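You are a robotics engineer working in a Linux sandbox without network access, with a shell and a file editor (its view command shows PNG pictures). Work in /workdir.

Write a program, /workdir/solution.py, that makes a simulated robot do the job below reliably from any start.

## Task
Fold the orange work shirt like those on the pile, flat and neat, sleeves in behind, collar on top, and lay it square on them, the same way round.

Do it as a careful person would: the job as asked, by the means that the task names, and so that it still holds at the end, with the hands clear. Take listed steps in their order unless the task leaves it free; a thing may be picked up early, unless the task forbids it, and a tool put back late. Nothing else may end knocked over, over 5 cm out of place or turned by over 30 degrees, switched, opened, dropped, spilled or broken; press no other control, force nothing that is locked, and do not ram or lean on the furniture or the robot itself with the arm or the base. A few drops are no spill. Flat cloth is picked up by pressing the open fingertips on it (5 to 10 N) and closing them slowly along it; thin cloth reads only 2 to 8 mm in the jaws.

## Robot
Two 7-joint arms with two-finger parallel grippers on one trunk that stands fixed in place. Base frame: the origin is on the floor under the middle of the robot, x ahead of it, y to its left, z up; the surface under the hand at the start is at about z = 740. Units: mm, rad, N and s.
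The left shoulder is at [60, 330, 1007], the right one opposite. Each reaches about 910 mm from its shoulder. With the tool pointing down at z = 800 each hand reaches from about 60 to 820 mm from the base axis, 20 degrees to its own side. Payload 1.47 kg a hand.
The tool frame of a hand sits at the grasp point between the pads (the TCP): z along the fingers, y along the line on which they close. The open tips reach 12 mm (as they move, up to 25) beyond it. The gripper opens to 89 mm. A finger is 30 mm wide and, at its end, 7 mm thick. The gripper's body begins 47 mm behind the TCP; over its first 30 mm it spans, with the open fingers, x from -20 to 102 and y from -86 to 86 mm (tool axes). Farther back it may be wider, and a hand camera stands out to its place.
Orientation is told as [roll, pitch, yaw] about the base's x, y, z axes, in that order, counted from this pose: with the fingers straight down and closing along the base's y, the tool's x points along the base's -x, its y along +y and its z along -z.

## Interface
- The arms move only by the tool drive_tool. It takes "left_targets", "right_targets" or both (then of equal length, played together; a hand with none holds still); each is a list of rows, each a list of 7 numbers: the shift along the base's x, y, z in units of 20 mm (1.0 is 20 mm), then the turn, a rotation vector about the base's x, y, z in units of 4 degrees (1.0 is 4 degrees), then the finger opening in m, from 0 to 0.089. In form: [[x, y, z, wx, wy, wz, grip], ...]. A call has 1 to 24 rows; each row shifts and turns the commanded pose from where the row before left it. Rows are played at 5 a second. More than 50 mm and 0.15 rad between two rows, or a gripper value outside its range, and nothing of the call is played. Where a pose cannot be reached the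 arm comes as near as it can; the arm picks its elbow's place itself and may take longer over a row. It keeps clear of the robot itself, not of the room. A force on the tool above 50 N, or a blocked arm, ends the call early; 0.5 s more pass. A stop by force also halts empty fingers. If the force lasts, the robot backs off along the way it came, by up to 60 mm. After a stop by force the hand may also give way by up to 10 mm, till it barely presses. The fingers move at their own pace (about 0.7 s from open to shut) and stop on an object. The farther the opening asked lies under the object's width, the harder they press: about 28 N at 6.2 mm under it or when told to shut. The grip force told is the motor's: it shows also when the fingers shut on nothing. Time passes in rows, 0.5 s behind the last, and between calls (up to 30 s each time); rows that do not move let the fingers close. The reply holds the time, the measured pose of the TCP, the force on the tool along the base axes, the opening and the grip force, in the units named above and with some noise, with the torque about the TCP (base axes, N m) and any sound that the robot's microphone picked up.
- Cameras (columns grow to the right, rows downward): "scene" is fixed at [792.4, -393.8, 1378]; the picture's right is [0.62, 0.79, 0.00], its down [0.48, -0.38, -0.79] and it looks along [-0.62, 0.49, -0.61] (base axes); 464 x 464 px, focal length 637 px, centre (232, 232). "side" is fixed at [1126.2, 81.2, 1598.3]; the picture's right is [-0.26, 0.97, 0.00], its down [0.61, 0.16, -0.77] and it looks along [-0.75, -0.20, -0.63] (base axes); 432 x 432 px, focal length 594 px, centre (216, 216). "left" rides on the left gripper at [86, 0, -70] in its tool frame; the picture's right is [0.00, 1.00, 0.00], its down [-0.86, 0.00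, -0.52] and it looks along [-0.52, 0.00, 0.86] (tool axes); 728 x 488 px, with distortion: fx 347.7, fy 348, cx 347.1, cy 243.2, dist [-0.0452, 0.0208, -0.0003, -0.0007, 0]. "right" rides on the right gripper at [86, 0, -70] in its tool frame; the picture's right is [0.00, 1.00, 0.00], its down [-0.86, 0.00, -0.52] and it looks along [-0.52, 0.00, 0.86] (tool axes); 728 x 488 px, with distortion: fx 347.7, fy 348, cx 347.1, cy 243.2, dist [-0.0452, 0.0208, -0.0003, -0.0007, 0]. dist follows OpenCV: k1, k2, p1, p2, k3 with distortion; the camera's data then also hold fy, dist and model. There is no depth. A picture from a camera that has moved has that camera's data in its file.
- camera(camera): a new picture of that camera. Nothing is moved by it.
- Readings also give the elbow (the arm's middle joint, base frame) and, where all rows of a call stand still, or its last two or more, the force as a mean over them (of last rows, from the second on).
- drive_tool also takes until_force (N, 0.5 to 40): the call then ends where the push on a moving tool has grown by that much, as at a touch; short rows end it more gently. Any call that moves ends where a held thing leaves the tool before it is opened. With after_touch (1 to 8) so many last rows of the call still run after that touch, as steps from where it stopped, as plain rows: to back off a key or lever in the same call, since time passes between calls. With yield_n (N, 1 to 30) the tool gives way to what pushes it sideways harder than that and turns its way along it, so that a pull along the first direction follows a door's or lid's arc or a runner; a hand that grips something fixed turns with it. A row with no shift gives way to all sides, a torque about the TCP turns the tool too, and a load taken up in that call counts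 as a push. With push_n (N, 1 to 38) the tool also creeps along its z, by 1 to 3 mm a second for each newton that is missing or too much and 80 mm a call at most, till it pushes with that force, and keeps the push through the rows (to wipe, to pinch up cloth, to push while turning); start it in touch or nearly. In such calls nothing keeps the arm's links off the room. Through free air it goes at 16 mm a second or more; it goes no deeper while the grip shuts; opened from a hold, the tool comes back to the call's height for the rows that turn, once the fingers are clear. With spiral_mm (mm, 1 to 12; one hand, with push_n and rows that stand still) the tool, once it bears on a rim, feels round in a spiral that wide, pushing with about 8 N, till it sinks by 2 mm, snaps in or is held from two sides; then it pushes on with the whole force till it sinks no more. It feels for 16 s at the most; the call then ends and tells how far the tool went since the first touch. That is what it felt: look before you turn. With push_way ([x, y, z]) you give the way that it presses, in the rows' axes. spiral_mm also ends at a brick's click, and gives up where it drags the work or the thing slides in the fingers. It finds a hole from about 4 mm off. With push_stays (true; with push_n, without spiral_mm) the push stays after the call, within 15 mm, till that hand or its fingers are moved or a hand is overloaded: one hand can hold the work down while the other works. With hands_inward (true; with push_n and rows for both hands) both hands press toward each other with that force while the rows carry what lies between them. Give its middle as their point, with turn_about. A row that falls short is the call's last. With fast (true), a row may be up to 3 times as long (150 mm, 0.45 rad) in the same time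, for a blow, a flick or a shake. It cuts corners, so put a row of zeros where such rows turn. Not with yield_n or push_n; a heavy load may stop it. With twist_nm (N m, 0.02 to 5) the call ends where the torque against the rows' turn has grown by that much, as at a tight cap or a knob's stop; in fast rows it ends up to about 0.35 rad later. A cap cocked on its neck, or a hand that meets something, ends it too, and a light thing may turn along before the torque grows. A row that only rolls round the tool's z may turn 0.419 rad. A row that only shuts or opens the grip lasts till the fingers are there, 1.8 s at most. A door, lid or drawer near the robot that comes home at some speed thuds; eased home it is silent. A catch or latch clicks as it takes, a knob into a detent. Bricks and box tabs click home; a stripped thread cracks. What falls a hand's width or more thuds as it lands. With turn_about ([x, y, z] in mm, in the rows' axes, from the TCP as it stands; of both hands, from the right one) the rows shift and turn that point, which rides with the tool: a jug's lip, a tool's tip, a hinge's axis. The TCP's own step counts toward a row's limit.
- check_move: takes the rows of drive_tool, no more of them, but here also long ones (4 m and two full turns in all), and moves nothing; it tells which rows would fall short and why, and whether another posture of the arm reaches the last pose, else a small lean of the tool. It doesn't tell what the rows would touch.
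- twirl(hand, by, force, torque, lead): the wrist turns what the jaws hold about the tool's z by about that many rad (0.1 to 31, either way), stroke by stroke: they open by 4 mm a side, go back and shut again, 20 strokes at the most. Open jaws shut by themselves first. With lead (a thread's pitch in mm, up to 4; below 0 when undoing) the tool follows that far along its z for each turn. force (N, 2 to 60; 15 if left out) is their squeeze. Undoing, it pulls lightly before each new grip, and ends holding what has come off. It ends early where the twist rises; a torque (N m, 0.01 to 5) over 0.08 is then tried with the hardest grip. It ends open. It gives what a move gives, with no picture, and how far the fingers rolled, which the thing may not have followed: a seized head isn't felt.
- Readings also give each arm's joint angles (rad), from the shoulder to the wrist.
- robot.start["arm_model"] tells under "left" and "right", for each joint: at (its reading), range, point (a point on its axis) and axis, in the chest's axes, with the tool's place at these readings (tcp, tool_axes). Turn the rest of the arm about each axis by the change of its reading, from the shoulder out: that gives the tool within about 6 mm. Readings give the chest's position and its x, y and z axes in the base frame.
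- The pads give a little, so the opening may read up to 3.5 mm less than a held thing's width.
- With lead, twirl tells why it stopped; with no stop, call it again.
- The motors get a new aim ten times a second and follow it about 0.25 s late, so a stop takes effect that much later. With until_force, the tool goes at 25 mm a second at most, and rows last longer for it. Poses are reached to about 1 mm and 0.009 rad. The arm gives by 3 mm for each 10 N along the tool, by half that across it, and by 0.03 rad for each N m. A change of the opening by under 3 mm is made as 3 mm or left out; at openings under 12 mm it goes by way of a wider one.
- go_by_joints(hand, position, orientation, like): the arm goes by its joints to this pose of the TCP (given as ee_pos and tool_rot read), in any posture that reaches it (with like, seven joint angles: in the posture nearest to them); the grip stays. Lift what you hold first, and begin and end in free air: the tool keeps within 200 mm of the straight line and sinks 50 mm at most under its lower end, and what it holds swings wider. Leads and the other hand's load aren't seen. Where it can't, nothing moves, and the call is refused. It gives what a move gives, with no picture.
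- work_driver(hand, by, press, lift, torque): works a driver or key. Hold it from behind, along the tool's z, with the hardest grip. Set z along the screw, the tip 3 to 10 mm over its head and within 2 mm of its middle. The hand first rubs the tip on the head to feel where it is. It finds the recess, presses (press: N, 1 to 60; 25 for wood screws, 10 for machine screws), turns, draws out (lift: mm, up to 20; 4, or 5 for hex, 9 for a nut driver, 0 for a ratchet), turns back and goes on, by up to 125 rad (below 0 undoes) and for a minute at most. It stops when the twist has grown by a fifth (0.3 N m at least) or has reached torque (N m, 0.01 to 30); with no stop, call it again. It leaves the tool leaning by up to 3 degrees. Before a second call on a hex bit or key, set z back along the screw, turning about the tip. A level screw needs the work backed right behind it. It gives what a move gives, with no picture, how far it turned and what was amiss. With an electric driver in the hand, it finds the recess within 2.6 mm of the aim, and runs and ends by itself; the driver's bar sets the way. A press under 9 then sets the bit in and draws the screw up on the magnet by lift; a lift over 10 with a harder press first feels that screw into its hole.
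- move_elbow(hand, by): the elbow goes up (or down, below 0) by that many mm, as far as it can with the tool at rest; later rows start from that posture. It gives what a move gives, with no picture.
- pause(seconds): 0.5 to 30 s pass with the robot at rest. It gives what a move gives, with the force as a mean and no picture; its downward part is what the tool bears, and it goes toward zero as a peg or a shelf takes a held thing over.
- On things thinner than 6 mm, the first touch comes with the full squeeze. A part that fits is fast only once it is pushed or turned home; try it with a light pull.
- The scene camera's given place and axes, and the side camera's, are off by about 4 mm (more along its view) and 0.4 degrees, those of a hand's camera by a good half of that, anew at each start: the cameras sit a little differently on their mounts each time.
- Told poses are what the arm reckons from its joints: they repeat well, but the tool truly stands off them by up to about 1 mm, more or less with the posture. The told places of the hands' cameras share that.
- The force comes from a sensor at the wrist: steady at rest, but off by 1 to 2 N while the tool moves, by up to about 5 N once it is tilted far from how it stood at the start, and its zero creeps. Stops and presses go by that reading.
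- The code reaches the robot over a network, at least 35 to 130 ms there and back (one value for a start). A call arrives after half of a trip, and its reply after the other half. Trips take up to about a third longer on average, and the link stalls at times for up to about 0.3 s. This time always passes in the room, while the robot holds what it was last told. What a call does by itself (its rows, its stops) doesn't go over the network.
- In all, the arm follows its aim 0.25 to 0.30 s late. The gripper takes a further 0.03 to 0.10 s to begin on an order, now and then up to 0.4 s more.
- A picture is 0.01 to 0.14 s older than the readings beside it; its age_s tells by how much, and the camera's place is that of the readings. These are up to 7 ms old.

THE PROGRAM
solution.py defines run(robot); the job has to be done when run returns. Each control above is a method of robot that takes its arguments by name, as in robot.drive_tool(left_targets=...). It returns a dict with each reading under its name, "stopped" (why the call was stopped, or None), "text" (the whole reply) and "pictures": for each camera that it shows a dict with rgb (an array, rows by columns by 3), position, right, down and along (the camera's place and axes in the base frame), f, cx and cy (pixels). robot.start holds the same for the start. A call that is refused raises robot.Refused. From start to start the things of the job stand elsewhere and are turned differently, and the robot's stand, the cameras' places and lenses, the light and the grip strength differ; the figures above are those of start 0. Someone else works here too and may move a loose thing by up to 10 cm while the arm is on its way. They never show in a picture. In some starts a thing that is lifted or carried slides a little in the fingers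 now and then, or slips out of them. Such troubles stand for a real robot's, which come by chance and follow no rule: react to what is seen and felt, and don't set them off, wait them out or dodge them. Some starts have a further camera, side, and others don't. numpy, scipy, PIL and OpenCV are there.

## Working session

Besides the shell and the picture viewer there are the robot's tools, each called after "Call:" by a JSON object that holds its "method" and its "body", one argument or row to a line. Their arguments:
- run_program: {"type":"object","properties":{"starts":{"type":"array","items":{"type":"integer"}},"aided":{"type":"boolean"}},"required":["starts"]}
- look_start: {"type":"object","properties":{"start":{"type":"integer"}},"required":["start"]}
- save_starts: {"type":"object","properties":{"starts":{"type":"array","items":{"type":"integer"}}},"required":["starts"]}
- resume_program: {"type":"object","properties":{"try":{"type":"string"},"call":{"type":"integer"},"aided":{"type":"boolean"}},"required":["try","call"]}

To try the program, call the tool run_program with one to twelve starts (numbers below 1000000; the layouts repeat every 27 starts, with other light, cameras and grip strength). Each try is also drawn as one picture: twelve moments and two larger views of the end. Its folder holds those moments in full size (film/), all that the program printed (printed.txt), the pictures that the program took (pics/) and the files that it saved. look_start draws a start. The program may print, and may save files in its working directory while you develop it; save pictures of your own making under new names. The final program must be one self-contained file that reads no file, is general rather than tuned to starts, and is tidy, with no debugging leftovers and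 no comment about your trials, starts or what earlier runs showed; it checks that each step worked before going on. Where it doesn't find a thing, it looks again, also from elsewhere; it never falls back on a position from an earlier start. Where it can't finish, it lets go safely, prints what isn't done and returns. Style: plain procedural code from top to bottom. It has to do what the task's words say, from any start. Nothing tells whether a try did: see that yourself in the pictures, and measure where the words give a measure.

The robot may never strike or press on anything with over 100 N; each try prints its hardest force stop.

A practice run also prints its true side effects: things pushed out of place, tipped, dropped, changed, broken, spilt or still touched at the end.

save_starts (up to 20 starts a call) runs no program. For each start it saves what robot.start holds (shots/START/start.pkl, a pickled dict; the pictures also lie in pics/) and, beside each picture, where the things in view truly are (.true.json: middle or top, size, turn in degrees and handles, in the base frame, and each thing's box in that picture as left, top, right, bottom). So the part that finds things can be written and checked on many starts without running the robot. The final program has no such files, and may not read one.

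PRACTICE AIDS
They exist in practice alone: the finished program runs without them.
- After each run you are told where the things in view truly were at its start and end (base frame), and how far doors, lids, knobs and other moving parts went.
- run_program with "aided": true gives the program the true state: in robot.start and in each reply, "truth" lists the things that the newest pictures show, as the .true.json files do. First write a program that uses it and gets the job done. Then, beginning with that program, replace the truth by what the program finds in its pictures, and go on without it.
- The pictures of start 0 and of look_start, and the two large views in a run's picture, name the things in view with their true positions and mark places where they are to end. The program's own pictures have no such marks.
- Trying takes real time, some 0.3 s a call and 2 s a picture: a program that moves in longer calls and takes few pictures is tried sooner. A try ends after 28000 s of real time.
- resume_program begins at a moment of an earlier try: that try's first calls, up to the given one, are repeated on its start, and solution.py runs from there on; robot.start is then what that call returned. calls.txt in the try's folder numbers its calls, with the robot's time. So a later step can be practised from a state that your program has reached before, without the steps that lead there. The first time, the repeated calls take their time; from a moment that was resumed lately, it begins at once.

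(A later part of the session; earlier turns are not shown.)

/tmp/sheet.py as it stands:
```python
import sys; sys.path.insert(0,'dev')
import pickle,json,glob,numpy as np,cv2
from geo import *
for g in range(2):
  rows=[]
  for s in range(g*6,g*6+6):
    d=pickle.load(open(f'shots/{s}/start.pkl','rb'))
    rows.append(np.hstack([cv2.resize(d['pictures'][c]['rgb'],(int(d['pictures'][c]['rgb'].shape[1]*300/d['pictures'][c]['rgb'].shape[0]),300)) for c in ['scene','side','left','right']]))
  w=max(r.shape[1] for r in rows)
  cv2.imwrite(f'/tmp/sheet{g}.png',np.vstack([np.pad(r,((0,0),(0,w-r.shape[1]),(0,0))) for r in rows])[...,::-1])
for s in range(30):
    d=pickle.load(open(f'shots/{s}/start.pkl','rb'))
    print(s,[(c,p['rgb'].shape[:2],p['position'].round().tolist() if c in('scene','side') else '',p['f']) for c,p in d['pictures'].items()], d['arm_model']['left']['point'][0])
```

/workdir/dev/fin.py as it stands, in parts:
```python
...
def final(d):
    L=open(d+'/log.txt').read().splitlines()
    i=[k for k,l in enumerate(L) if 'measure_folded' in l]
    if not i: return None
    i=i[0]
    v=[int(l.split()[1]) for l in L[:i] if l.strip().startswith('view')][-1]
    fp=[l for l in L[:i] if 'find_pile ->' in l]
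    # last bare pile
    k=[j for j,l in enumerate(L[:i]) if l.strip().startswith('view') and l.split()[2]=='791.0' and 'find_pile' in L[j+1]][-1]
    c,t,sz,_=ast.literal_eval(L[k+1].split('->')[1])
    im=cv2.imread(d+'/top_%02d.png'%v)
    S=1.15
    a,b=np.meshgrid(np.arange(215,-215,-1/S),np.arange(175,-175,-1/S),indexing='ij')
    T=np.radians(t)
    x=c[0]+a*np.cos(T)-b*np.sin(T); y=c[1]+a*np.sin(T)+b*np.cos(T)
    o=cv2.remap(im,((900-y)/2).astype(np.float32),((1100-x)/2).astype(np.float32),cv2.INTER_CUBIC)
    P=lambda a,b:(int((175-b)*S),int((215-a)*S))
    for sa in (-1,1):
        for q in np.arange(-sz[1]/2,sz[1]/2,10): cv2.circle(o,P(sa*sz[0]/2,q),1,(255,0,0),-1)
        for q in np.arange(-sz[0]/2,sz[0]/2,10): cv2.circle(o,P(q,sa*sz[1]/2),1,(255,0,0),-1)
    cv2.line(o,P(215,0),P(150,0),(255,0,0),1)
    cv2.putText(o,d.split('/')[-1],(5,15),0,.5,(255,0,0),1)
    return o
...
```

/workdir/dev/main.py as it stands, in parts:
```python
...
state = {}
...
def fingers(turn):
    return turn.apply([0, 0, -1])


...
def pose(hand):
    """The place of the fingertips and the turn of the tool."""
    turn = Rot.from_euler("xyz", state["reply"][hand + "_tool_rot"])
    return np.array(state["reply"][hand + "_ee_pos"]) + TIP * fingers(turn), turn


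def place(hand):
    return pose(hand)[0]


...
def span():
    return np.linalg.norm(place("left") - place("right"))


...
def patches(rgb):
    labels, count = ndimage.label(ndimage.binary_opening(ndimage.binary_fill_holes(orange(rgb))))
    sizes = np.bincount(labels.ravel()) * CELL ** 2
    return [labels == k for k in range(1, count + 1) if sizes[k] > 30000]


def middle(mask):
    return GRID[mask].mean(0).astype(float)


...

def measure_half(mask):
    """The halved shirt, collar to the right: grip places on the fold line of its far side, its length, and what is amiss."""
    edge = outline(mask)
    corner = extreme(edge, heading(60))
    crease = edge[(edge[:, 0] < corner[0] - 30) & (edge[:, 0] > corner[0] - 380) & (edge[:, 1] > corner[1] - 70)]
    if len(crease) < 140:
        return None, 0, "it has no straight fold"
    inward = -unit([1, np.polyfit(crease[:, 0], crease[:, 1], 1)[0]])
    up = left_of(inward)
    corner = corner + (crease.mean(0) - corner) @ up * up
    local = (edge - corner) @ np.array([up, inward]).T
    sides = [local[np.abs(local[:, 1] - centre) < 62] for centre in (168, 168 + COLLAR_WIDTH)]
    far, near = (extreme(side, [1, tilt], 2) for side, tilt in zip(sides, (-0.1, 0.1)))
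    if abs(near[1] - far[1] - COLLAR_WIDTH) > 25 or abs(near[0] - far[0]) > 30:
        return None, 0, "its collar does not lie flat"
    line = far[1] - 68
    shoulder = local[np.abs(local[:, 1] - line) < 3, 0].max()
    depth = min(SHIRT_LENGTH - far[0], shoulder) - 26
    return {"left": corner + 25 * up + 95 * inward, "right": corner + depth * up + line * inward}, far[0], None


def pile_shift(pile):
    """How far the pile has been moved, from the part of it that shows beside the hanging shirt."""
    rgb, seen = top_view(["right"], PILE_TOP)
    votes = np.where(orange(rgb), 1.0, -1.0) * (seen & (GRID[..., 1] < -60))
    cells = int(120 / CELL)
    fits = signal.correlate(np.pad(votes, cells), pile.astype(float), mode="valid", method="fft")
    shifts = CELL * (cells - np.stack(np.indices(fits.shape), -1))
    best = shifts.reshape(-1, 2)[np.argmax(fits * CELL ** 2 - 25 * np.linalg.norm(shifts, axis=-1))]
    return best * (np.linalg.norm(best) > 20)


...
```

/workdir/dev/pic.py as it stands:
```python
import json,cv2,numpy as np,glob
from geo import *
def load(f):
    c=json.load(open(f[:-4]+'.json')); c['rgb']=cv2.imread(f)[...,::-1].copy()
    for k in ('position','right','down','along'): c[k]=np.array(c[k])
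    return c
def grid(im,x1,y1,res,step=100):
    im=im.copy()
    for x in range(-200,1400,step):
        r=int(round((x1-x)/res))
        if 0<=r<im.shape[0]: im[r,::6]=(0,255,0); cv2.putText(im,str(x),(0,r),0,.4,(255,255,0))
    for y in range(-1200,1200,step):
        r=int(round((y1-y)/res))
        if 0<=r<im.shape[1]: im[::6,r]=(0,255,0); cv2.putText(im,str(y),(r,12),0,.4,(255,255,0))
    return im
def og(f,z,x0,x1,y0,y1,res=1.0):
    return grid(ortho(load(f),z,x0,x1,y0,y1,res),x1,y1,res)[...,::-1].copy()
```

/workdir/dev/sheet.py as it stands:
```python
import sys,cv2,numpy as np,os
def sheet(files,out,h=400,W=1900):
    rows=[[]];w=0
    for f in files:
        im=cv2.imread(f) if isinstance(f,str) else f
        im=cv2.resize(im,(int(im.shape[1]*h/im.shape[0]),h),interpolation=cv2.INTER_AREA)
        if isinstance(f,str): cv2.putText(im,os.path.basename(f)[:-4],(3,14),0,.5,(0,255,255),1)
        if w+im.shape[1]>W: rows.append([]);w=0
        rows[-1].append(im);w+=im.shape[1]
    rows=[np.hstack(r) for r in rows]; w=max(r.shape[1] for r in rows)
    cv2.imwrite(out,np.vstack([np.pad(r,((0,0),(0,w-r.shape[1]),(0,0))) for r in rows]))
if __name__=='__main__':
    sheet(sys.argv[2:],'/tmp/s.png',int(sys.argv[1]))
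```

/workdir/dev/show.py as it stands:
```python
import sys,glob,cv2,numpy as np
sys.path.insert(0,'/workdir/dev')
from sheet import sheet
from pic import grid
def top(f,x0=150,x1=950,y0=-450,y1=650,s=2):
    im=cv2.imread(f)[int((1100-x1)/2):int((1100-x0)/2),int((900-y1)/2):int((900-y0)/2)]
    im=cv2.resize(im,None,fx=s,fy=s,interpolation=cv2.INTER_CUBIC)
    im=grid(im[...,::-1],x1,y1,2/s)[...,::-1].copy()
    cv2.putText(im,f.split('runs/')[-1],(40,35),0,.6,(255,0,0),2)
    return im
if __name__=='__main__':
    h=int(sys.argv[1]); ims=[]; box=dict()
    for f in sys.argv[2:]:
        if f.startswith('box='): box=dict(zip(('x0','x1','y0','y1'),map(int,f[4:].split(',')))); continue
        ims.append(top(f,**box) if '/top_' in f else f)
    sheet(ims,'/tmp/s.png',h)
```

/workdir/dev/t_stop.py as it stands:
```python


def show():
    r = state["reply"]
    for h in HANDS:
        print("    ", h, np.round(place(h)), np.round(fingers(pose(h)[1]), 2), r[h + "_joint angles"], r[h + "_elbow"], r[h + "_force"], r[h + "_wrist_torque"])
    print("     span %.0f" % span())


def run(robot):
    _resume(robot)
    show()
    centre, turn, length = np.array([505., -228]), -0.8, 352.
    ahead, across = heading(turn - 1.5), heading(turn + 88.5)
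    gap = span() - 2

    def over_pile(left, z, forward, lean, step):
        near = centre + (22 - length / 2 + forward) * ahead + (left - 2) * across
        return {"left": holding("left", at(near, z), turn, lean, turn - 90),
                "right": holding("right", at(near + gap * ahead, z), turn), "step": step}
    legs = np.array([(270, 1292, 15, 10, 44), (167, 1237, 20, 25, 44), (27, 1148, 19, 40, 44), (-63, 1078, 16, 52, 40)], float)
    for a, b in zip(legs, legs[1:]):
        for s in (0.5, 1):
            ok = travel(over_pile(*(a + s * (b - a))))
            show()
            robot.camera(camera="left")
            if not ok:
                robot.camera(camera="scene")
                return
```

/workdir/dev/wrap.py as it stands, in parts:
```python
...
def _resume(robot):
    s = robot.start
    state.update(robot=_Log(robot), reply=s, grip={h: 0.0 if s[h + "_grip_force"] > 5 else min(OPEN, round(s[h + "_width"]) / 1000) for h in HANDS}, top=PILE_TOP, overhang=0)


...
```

Call:
{"method": "resume_program", "body": {
  "try": "035_start1086",
  "call": 51
}}

```text
start 1086: the program ran to its end; ended at 106 s after 6 calls; force stops 0; side effects: wear pile was pushed out of place; wear tee is still touched; picture: runs/037_start1086/film.png
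truly, at the start (base frame, mm): orange work shirt middle [421.0, 74.0, 759.0], its own corners (two of the hem, then the upper outer ends) [[362.0, 317.0, 742.0], [322.0, -128.0, 745.0], [494.0, -111.0, 741.0], [457.0, 271.0, 741.0]], the middle of its top edge [526.0, 44.0, 742.0], 37% lying open
truly, at the end (base frame, mm): orange work shirt middle [483.0, -292.0, 859.0], its own corners (two of the hem, then the upper outer ends) [[635.0, -272.0, 875.0], [633.0, -256.0, 805.0], [540.0, -156.0, 808.0], [517.0, -295.0, 812.0]], the middle of its top edge [662.0, -316.0, 857.0], 20% lying open; folded orange work shirt middle [504.0, -227.0, 789.0], turned -91.0 degrees; folded orange work shirt middle [516.0, -221.0, 769.0], turned -90.0 degrees; folded orange work shirt middle [512.0, -227.0, 749.0], turned -93.0 degrees
     left [ 378.   46. 1292.] [ 0.02 -0.2  -0.98] [-0.55, 0.194, 1.48, 0.953, -0.099, 1.995, 0.857] [139.8, 317.0, 1294.1] [1.3, -0.5, 0.3] [0.13, -0.07, -0.05]
     right [ 635.   34. 1292.] [ 0.56  0.35 -0.75] [0.857, 0.337, -0.442, 0.949, 0.206, 1.162, 0.497] [170.0, -238.0, 1268.1] [-2.3, -1.3, -0.5] [0.17, -0.02, 0.02]
     span 257
every row is in reach
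time_s: 105.1
left_ee_pos: [353.1, -240.6, 985.6]
left_tool_rot: [0.752, 0.004, 3.131]
left_force: [-0.6, -1.4, 2.8]
left_wrist_torque: [0.43, -0.09, 0.08]
left_width: 6.3
left_grip_force: 21.0
left_joint angles: [0.054, 0.424, 1.072, 2.009, 0.141, 0.276, 0.826]
left_elbow: [201.1, 276.1, 1264.2]
right_ee_pos: [608.6, -268.1, 991.7]
right_tool_rot: [0.005, -0.007, 3.126]
right_force: [-1.0, -0.9, -0.4]
right_wrist_torque: [0.17, -0.11, -0.02]
right_width: 5.1
right_grip_force: 19.8
right_joint angles: [0.609, 0.312, -0.583, 1.625, 0.175, 1.264, 0.01]
right_elbow: [185.0, -278.0, 1272.1]
left joints allow a turn about the tool's z of: [4.712, -2.618]
right joints allow a turn about the tool's z of: [3.491, -3.142]
chest position: [0.1, -0.0, 1006.8]
chest axes: [[1.0, 0.0, 0.0], [0.0, 1.0, 0.0], [0.0, 0.0, 1.0]]
     left [ 353. -258.  967.] [-0.   -0.68 -0.73] [0.054, 0.424, 1.072, 2.009, 0.141, 0.276, 0.826] [201.1, 276.1, 1264.2] [-0.6, -1.4, 2.8] [0.43, -0.09, 0.08]
     right [ 608. -268.  967.] [-0.01 -0.   -1.  ] [0.609, 0.312, -0.583, 1.625, 0.175, 1.264, 0.01] [185.0, -278.0, 1272.1] [-1.0, -0.9, -0.4] [0.17, -0.11, -0.02]
     span 256
[[378.0, 11.0, 1274.0], [378.0, -23.0, 1255.0], [378.0, -58.0, 1237.0], [376.0, -93.0, 1215.0], [374.0, -128.0, 1192.0], [373.0, -163.0, 1170.0], [371.0, -198.0, 1148.0], [369.0, -228.0, 1125.0], [367.0, -257.0, 1101.0]]
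```

```bash
cd /workdir && python3 - <<'E'
s=open('dev/t_stop.py').read()
i=s.index('    centre, turn, length')
s=s[:i]+'''    print(robot.start["text"])
    for c in ("left", "right", "scene", "side"):
        try:
            robot.camera(camera=c)
        except robot.Refused:
            pass
'''
open('dev/t_stop3.py','w').write(s)
E
cat dev/main.py dev/wrap.py dev/t_stop3.py > solution.py
```

```text
(no output)
```

Call:
{"method": "resume_program", "body": {
  "try": "035_start1086",
  "call": 52
}}

```text
start 1086: the program ran to its end; ended at 102 s after 4 calls; force stops 1, the hardest at 50 N; side effects: wear pile was pushed out of place; wear tee is still touched; picture: runs/038_start1086/film.png
truly, at the start (base frame, mm): orange work shirt middle [421.0, 74.0, 759.0], its own corners (two of the hem, then the upper outer ends) [[362.0, 317.0, 742.0], [322.0, -128.0, 745.0], [494.0, -111.0, 741.0], [457.0, 271.0, 741.0]], the middle of its top edge [526.0, 44.0, 742.0], 37% lying open
truly, at the end (base frame, mm): orange work shirt middle [509.0, -151.0, 1012.0], its own corners (two of the hem, then the upper outer ends) [[659.0, -146.0, 1085.0], [661.0, -121.0, 825.0], [571.0, -70.0, 771.0], [550.0, -147.0, 993.0]], the middle of its top edge [685.0, -164.0, 1063.0], 9% lying open; folded orange work shirt middle [504.0, -227.0, 789.0], turned -91.0 degrees
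     left [ 376. -152. 1177.] [-0.01 -0.57 -0.82] [-0.857, 0.188, 1.827, 1.635, 0.197, 1.073, 0.871] [125.8, 328.0, 1297.1] [0.4, -1.5, 1.1] [0.41, -0.02, 0.0]
     right [ 631. -166. 1172.] [ 0.19  0.09 -0.98] [0.623, 0.384, -0.555, 0.974, 0.26, 1.623, 0.169] [199.0, -264.0, 1262.1] [0.4, -2.0, -2.8] [0.23, 0.02, 0.06]
     span 255
time_s: 101.8
left_ee_pos: [376.6, -137.6, 1197.2]
left_tool_rot: [0.602, -0.007, 3.133]
left_force: [0.4, -1.5, 1.1]
left_wrist_torque: [0.41, -0.02, 0.0]
left_width: 6.9
left_grip_force: 21.5
left_joint angles: [-0.857, 0.188, 1.827, 1.635, 0.197, 1.073, 0.871]
left_elbow: [125.8, 328.0, 1297.1]
right_ee_pos: [626.4, -167.9, 1196.9]
right_tool_rot: [-0.089, 0.194, 3.127]
right_force: [0.4, -2.0, -2.8]
right_wrist_torque: [0.23, 0.02, 0.06]
right_width: 5.1
right_grip_force: 19.6
right_joint angles: [0.623, 0.384, -0.555, 0.974, 0.26, 1.623, 0.169]
right_elbow: [199.0, -264.0, 1262.1]
left joints allow a turn about the tool's z of: [4.538, -2.269]
right joints allow a turn about the tool's z of: [2.967, -3.316]
chest position: [0.7, -0.6, 1007.0]
chest axes: [[1.0, -0.0001, -0.0007], [0.0001, 1.0, 0.0006], [0.0007, -0.0006, 1.0]]
stops so far: 1, the hardest at 50 N
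stopped in row 8 (left hand): the force on the tool passed its limit at 50 N (the readings are from after the stop); the commanded pose is now the measured one
```

```bash
cd /workdir && python3 - <<'E'
s=open('dev/t_stop.py').read()
s=s.replace('''    show()
    centre, turn''','''    state["reply"] = robot.move_elbow(hand="left", by=-50)
    print(state["reply"]["text"].splitlines()[-1])
    show()
    centre, turn''')
s=s.replace("(-63, 1078, 16, 52, 40)]","(-63, 1078, 16, 52, 40), (-153, 1042, 13, 60, 33), (-212, 1055, 10, 66, 22), (-78, 1018, 4, 50, 32), (120, 815, 1, 15, 22)]")
s=s.replace('''            robot.camera(camera="left")\n''','')
s=s.replace('''print("    ", h, np.round(place(h)), np.round(fingers(pose(h)[1]), 2), r[h + "_joint angles"], r[h + "_elbow"], r[h + "_force"], r[h + "_wrist_torque"])''','''h == "left" and print(np.round(place(h)), np.round(r[h + "_joint angles"], 2).tolist(), r[h + "_elbow"], round(span()), r["time_s"])''')
s=s.replace('''    print("     span %.0f" % span())\n''','')
s=s.replace('    _resume(robot)\n','    _resume(robot)\n    state["robot"] = robot\n')
open('dev/t_stop4.py','w').write(s)
E
cat dev/main.py dev/wrap.py dev/t_stop4.py > solution.py
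```

```text
(no output)
```

Call:
{"method": "resume_program", "body": {
  "try": "035_start1086",
  "call": 51
}}

```text
start 1086: the program ran to its end; ended at 122 s after 15 calls; force stops 0; side effects: wear pile was pushed out of place; wear tee is still touched; picture: runs/039_start1086/film.png
truly, at the start (base frame, mm): orange work shirt middle [421.0, 74.0, 759.0], its own corners (two of the hem, then the upper outer ends) [[362.0, 317.0, 742.0], [322.0, -128.0, 745.0], [494.0, -111.0, 741.0], [457.0, 271.0, 741.0]], the middle of its top edge [526.0, 44.0, 742.0], 37% lying open
truly, at the end (base frame, mm): orange work shirt middle [485.0, -228.0, 810.0], its own corners (two of the hem, then the upper outer ends) [[638.0, -195.0, 801.0], [633.0, -262.0, 800.0], [538.0, -155.0, 800.0], [524.0, -278.0, 813.0]], the middle of its top edge [661.0, -237.0, 801.0], 27% lying open; folded orange work shirt middle [504.0, -227.0, 789.0], turned -91.0 degrees; folded orange work shirt middle [516.0, -221.0, 769.0], turned -90.0 degrees; folded orange work shirt middle [512.0, -227.0, 749.0], turned -93.0 degrees
chest axes: [[1.0, -0.0001, 0.0], [0.0001, 1.0, 0.0], [0.0, 0.0, 1.0]]
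[ 378.   46. 1292.] [-0.19, 0.72, 2.23, 0.88, -0.97, 2.28, 1.29] [234.8, 321.0, 1247.9] 257 101.2
[ 377.   -7. 1265.] [-0.21, 0.87, 2.28, 1.09, -0.97, 2.1, 1.42] [264.9, 333.0, 1223.0] 256 102.4
[ 377.  -58. 1238.] [-0.24, 1.02, 2.3, 1.32, -1.01, 1.88, 1.51] [295.1, 347.0, 1190.0] 255 103.5
[ 375. -127. 1192.] [-0.21, 1.16, 2.23, 1.52, -1.12, 1.63, 1.59] [319.0, 341.8, 1152.1] 255 105.3
[ 371. -197. 1148.] [-0.15, 1.29, 2.13, 1.64, -1.26, 1.38, 1.65] [337.1, 327.0, 1115.1] 256 106.5
[ 367. -242. 1114.] [-0.11, 1.38, 2.05, 1.71, -1.39, 1.21, 1.68] [346.9, 314.9, 1085.0] 256 107.7
[ 365. -287. 1078.] [-0.06, 1.47, 1.95, 1.73, -1.53, 1.03, 1.73] [351.9, 298.0, 1056.0] 255 108.8
[ 361. -333. 1059.] [0.04, 1.51, 1.88, 1.66, -1.63, 0.9, 1.74] [349.0, 268.1, 1039.8] 255 110.6
[ 358. -377. 1042.] [0.16, 1.55, 1.82, 1.54, -1.7, 0.78, 1.73] [340.9, 234.1, 1027.1] 255 111.7
[ 355. -408. 1049.] [0.25, 1.56, 1.82, 1.44, -1.73, 0.73, 1.71] [331.1, 207.0, 1022.0] 255 112.7
[ 352. -435. 1055.] [0.34, 1.57, 1.82, 1.32, -1.75, 0.66, 1.7] [318.9, 183.1, 1019.9] 255 113.8
[ 352. -370. 1038.] [0.14, 1.53, 1.82, 1.58, -1.69, 0.81, 1.76] [342.9, 240.0, 1032.0] 255 115.8
[ 352. -302. 1017.] [-0.04, 1.5, 1.84, 1.77, -1.6, 0.96, 1.76] [353.0, 291.9, 1041.1] 256 117.2
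[ 354. -203.  916.] [-0.24, 1.5, 1.78, 1.97, -1.52, 1.18, 1.75] [354.9, 350.0, 1038.0] 255 119.0
[ 356. -104.  815.] [-0.38, 1.45, 1.65, 2.11, -1.48, 1.32, 1.73] [349.0, 389.9, 1046.0] 256 121.9
```

```bash
cd /workdir && cat > /tmp/t5.py <<'E'
import sys,cv2,numpy as np,glob,re,ast
sys.path.insert(0,'/workdir/dev')
import main as m
src=open('/workdir/dev/main.py').read()
i=src.index('def measure_half'); j=src.index('def pile_shift')
f=src[i:j].replace('far[0], None','far, near, local, np.degrees(np.arctan2(up[1],up[0]))')
exec(f,m.__dict__)
for d in sorted(glob.glob('runs/03[025]_*')):
    L=open(d+'/log.txt').read()
    r=re.search(r'measure_folded -> (.*)',L)
    if not r: continue
    half=max([k for k in m.patches(cv2.imread(d+'/top_09.png')[...,::-1]) if m.middle(k)[1]>0],key=np.sum)
    sp,far,near,local,ang=m.measure_half(half)
    cr=[local[(abs(local[:,1]-v)<6)&(local[:,0]<100),0].min() for v in (20,95,170,240,310,380,420)]
    W=local[local[:,0]<25,1].max()
    w1=re.findall(r'd11 .*?w(\S+) r.*w(\S+)',L)
    sh=re.search(r'find_shoulders -> (.*)',L).group(1)
    print(d[5:],'far',far.round(),'near',near.round(),'ang %.1f'%(ang+90),'crease',np.round(cr).astype(int),'W %.0f'%W,r.group(1),'yaw',sh.split()[-1])
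E
python3 /tmp/t5.py; python3 dev/show.py 470 box=230,860,-80,430 runs/035_start1081/top_09.png runs/035_start1085/top_09.png runs/035_start1080/top_09.png runs/035_start1087/top_09.png
```

```text
030_start11 far [364. 172.] near [358. 320.] ang -0.8 crease [ 5  0 -1 -2  0  3  6] W 482 [[6, 2, 12, 4], 8.0, 144.0] yaw -0.0]
030_start12 far [352. 174.] near [354. 320.] ang -1.3 crease [ 3 -1 -1 -2  0  2  3] W 475 [[4, 4, 14, 0], 7.5, 147.0] yaw 1.3]
030_start13 far [355. 174.] near [354. 322.] ang -1.9 crease [ 8  0 -3 -5  1  6  9] W 474 [[1, -3, 16, 1], 5.0, 145.9] yaw 11.2]
030_start14 far [360. 179.] near [354. 331.] ang 0.0 crease [ 3  1 -1 -1  1  3  5] W 482 [[-2, -3, 17, 11], 4.2, 147.1] yaw 26.9]
030_start15 far [367. 170.] near [364. 317.] ang -1.0 crease [ 3  0 -2 -1  0  3  4] W 486 [[9, 1, 12, 7], -0.4, 143.0] yaw 25.5]
030_start18 far [370. 189.] near [367. 336.] ang 0.6 crease [ 1  0 -1  0  0  1  3] W 486 [[5, 5, 14, 0], 14.5, 146.2] yaw 17.2]
030_start9 far [363. 169.] near [353. 320.] ang -0.5 crease [ 7  0 -2 -1 -1  2  6] W 446 [[9, 0, 20, 5], 5.8, 147.9] yaw 17.4]
032_start16 far [363. 177.] near [357. 324.] ang -0.0 crease [ 4  0 -2 -2  0  4  6] W 474 [[2, -2, 16, 6], 3.2, 145.0] yaw 20.4]
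032_start17 far [354. 172.] near [347. 319.] ang -1.2 crease [ 1  0  0  0 -1  1  5] W 463 [[6, 0, 10, 1], -4.6, 146.1] yaw 14.1]
032_start19 far [355. 179.] near [350. 327.] ang 1.0 crease [ 2  0 -1 -2  1  1  3] W 484 [[-6, -2, 12, 6], -7.5, 145.8] yaw 25.3]
032_start20 far [354. 166.] near [354. 311.] ang -2.5 crease [ 8 -1 -3 -3  0  4  7] W 480 [[8, -1, 3, 2], -4.3, 148.3] yaw 10.5]
032_start21 far [362. 181.] near [353. 326.] ang -0.2 crease [ 4  1 -1 -3 -1  3  6] W 484 [[0, -1, 18, 5], 2.2, 144.2] yaw 30.5]
032_start22 far [357. 178.] near [353. 326.] ang -0.6 crease [ 4 -1 -2 -1 -1  2  5] W 464 [[5, -3, 19, 13], -0.0, 148.7] yaw 18.8]
032_start25 far [358. 187.] near [349. 334.] ang 1.1 crease [ 6  0 -1 -3  0  3  4] W 470 [[-2, -2, 10, 6], -3.0, 146.0] yaw -0.4]
032_start4 far [354. 163.] near [355. 308.] ang -1.1 crease [ 8 -1 -3 -4  2  5  8] W 468 [[0, 6, 10, -2], -2.0, 142.0] yaw 6.5]
035_start1080 far [358. 159.] near [361. 306.] ang -2.9 crease [ 3  0 -2 -2 -1  3  5] W 484 [[9, -3, 8, 3], -14.7, 146.1] yaw 26.2]
035_start1081 far [347. 183.] near [346. 330.] ang -0.0 crease [ 4  0 -2 -2  0  2  4] W 482 [[18, 1, 10, 3], -1.5, 148.9] yaw 8.7]
035_start1082 far [358. 177.] near [358. 325.] ang -0.7 crease [ 9 -2 -1  0  0  1  4] W 478 [[-2, 5, 14, -1], -0.5, 147.0] yaw 15.4]
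035_start1083 far [365. 187.] near [355. 336.] ang 0.3 crease [ 5  1 -2 -2  2  1  3] W 475 [[6, 0, 12, 4], 2.5, 147.0] yaw 6.5]
035_start1085 far [350. 161.] near [346. 308.] ang -1.7 crease [ 4  0 -3 -2  1  3  6] W 483 [[20, -2, 6, 4], -6.9, 143.0] yaw -7.3]
035_start1087 far [362. 183.] near [358. 333.] ang 0.1 crease [ 1 -1 -1 -1  1  1  2] W 480 [[8, 5, 14, 5], 1.8, 149.0] yaw 20.8]
035_start1088 far [357. 175.] near [357. 322.] ang -1.5 crease [ 8  0 -5 -3  1  5  6] W 464 [[11, -2, 12, 4], 1.3, 146.5] yaw 2.5]
035_start1090 far [362. 169.] near [360. 315.] ang -1.7 crease [ 3  0 -2 -2  0  2  6] W 481 [[12, -2, 14, 2], 2.3, 144.9] yaw 22.1]
035_start1104 far [356. 177.] near [350. 323.] ang -0.6 crease [ 4  0 -1  0  1  1 10] W 454 [[6, -4, 10, 7], -7.9, 145.0] yaw 9.4]
035_start1106 far [359. 181.] near [351. 329.] ang -1.1 crease [ 6 -1 -3 -2  2  1  4] W 456 [[6, -1, 12, 6], 3.1, 146.9] yaw 16.1]
```

View /tmp/s.png

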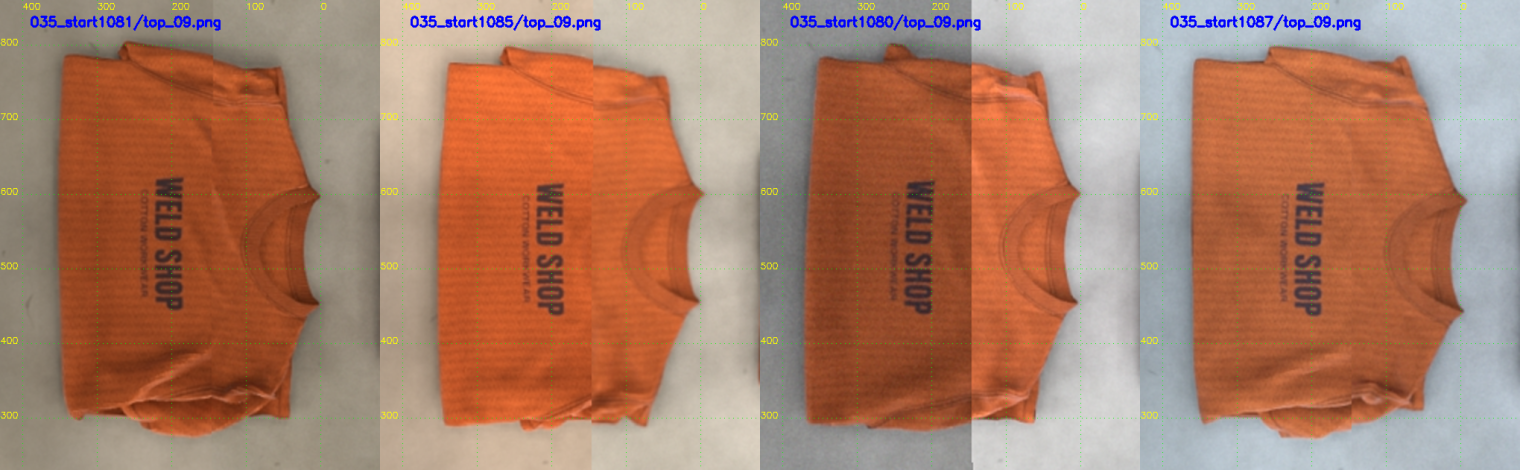

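```bash
cd /workdir && python3 -c "
import json
for t in json.load(open('shots/4/pics/000_right.true.json')): print(t)
" | cut -c1-700; grep -h "find_pile" runs/035_*/log.txt | awk -F'[][]' '{print $5}' | sort | uniq -c | sort -k2 | awk '{printf "%s:%s%s  ", $1,$2,$3}'
```

```text
time_s
things
1:351,280  5:352,280  2:352,281  6:353,280  1:353,282  3:354,280  7:354,281  2:354,282  1:354,283  1:355,281  2:355,282  1:355,283  1:356,282  2:356,283  1:356,284  1:358,284  1:358,285  1:359,285  1:364,284  2:365,284  2:370,280  2:371,280  1:372,278  2:373,286  1:373,290  1:374,279  2:374,286  3:374,290  1:376,289  1:377,277  1:378,278  1:378,284  1:378,294  1:379,277  2:380,282  3:382,282  1:383,285  1:384,285  1:386,285  1:386,290  
```

```bash
cd /workdir && python3 -c "
import json
for t in json.load(open('shots/4/pics/000_right.true.json'))['things']: print(t)
" | cut -c1-800; python3 dev/show.py 520 box=280,740,-420,-40 runs/035_start1081/top_08.png runs/035_start1081/top_12.png runs/035_start1085/top_12.png runs/035_start1090/top_12.png; ls runs/035_start1081/film
```

```text
{'name': 'orange work shirt', 'centre': [457.0, -75.0, 759.0], 'corners': [[621.0, 89.0, 743.0], [347.0, 134.0, 786.0], [308.0, -260.0, 770.0], [647.0, -285.0, 743.0]], 'top_z': 806.0, 'own_corners': [[415.0, 172.0, 742.0], [343.0, -269.0, 745.0], [515.0, -265.0, 741.0], [507.0, 119.0, 741.0]], 'lies_open': 0.37, 'neck': [559.0, -112.0, 742.0], 'box': [352, 9, 735, 324]}
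{'name': 'folded orange work shirt', 'centre': [439.0, -601.0, 789.0], 'size': [286.0, 372.0, 20.0], 'yaw': -85.0, 'tilt': 0, 'foot_top_z': [779.0, 799.0], 'box': [-44, -18, 254, 316]}
{'name': 'folded orange work shirt', 'centre': [449.0, -588.0, 769.0], 'size': [286.0, 372.0, 20.0], 'yaw': -84.0, 'tilt': 0, 'foot_top_z': [756.0, 781.0], 'box': [169, -15, 265, 298]}
{'name': 'folded orange work shirt', 'centre': [445.0, -598.0, 749.0], 'size': [286.0, 372.0, 20.0], 'yaw': -87.0, 'tilt': 0, 'foot_top_z': [736.0, 762.0], 'box': [182, -15, 238, 169]}
00_0s.png
01_14s.png
02_26s.png
03_40s.png
04_53s.png
05_66s.png
06_71s.png
07_84s.png
08_97s.png
09_111s.png
10_127s.png
11_138s.png
```

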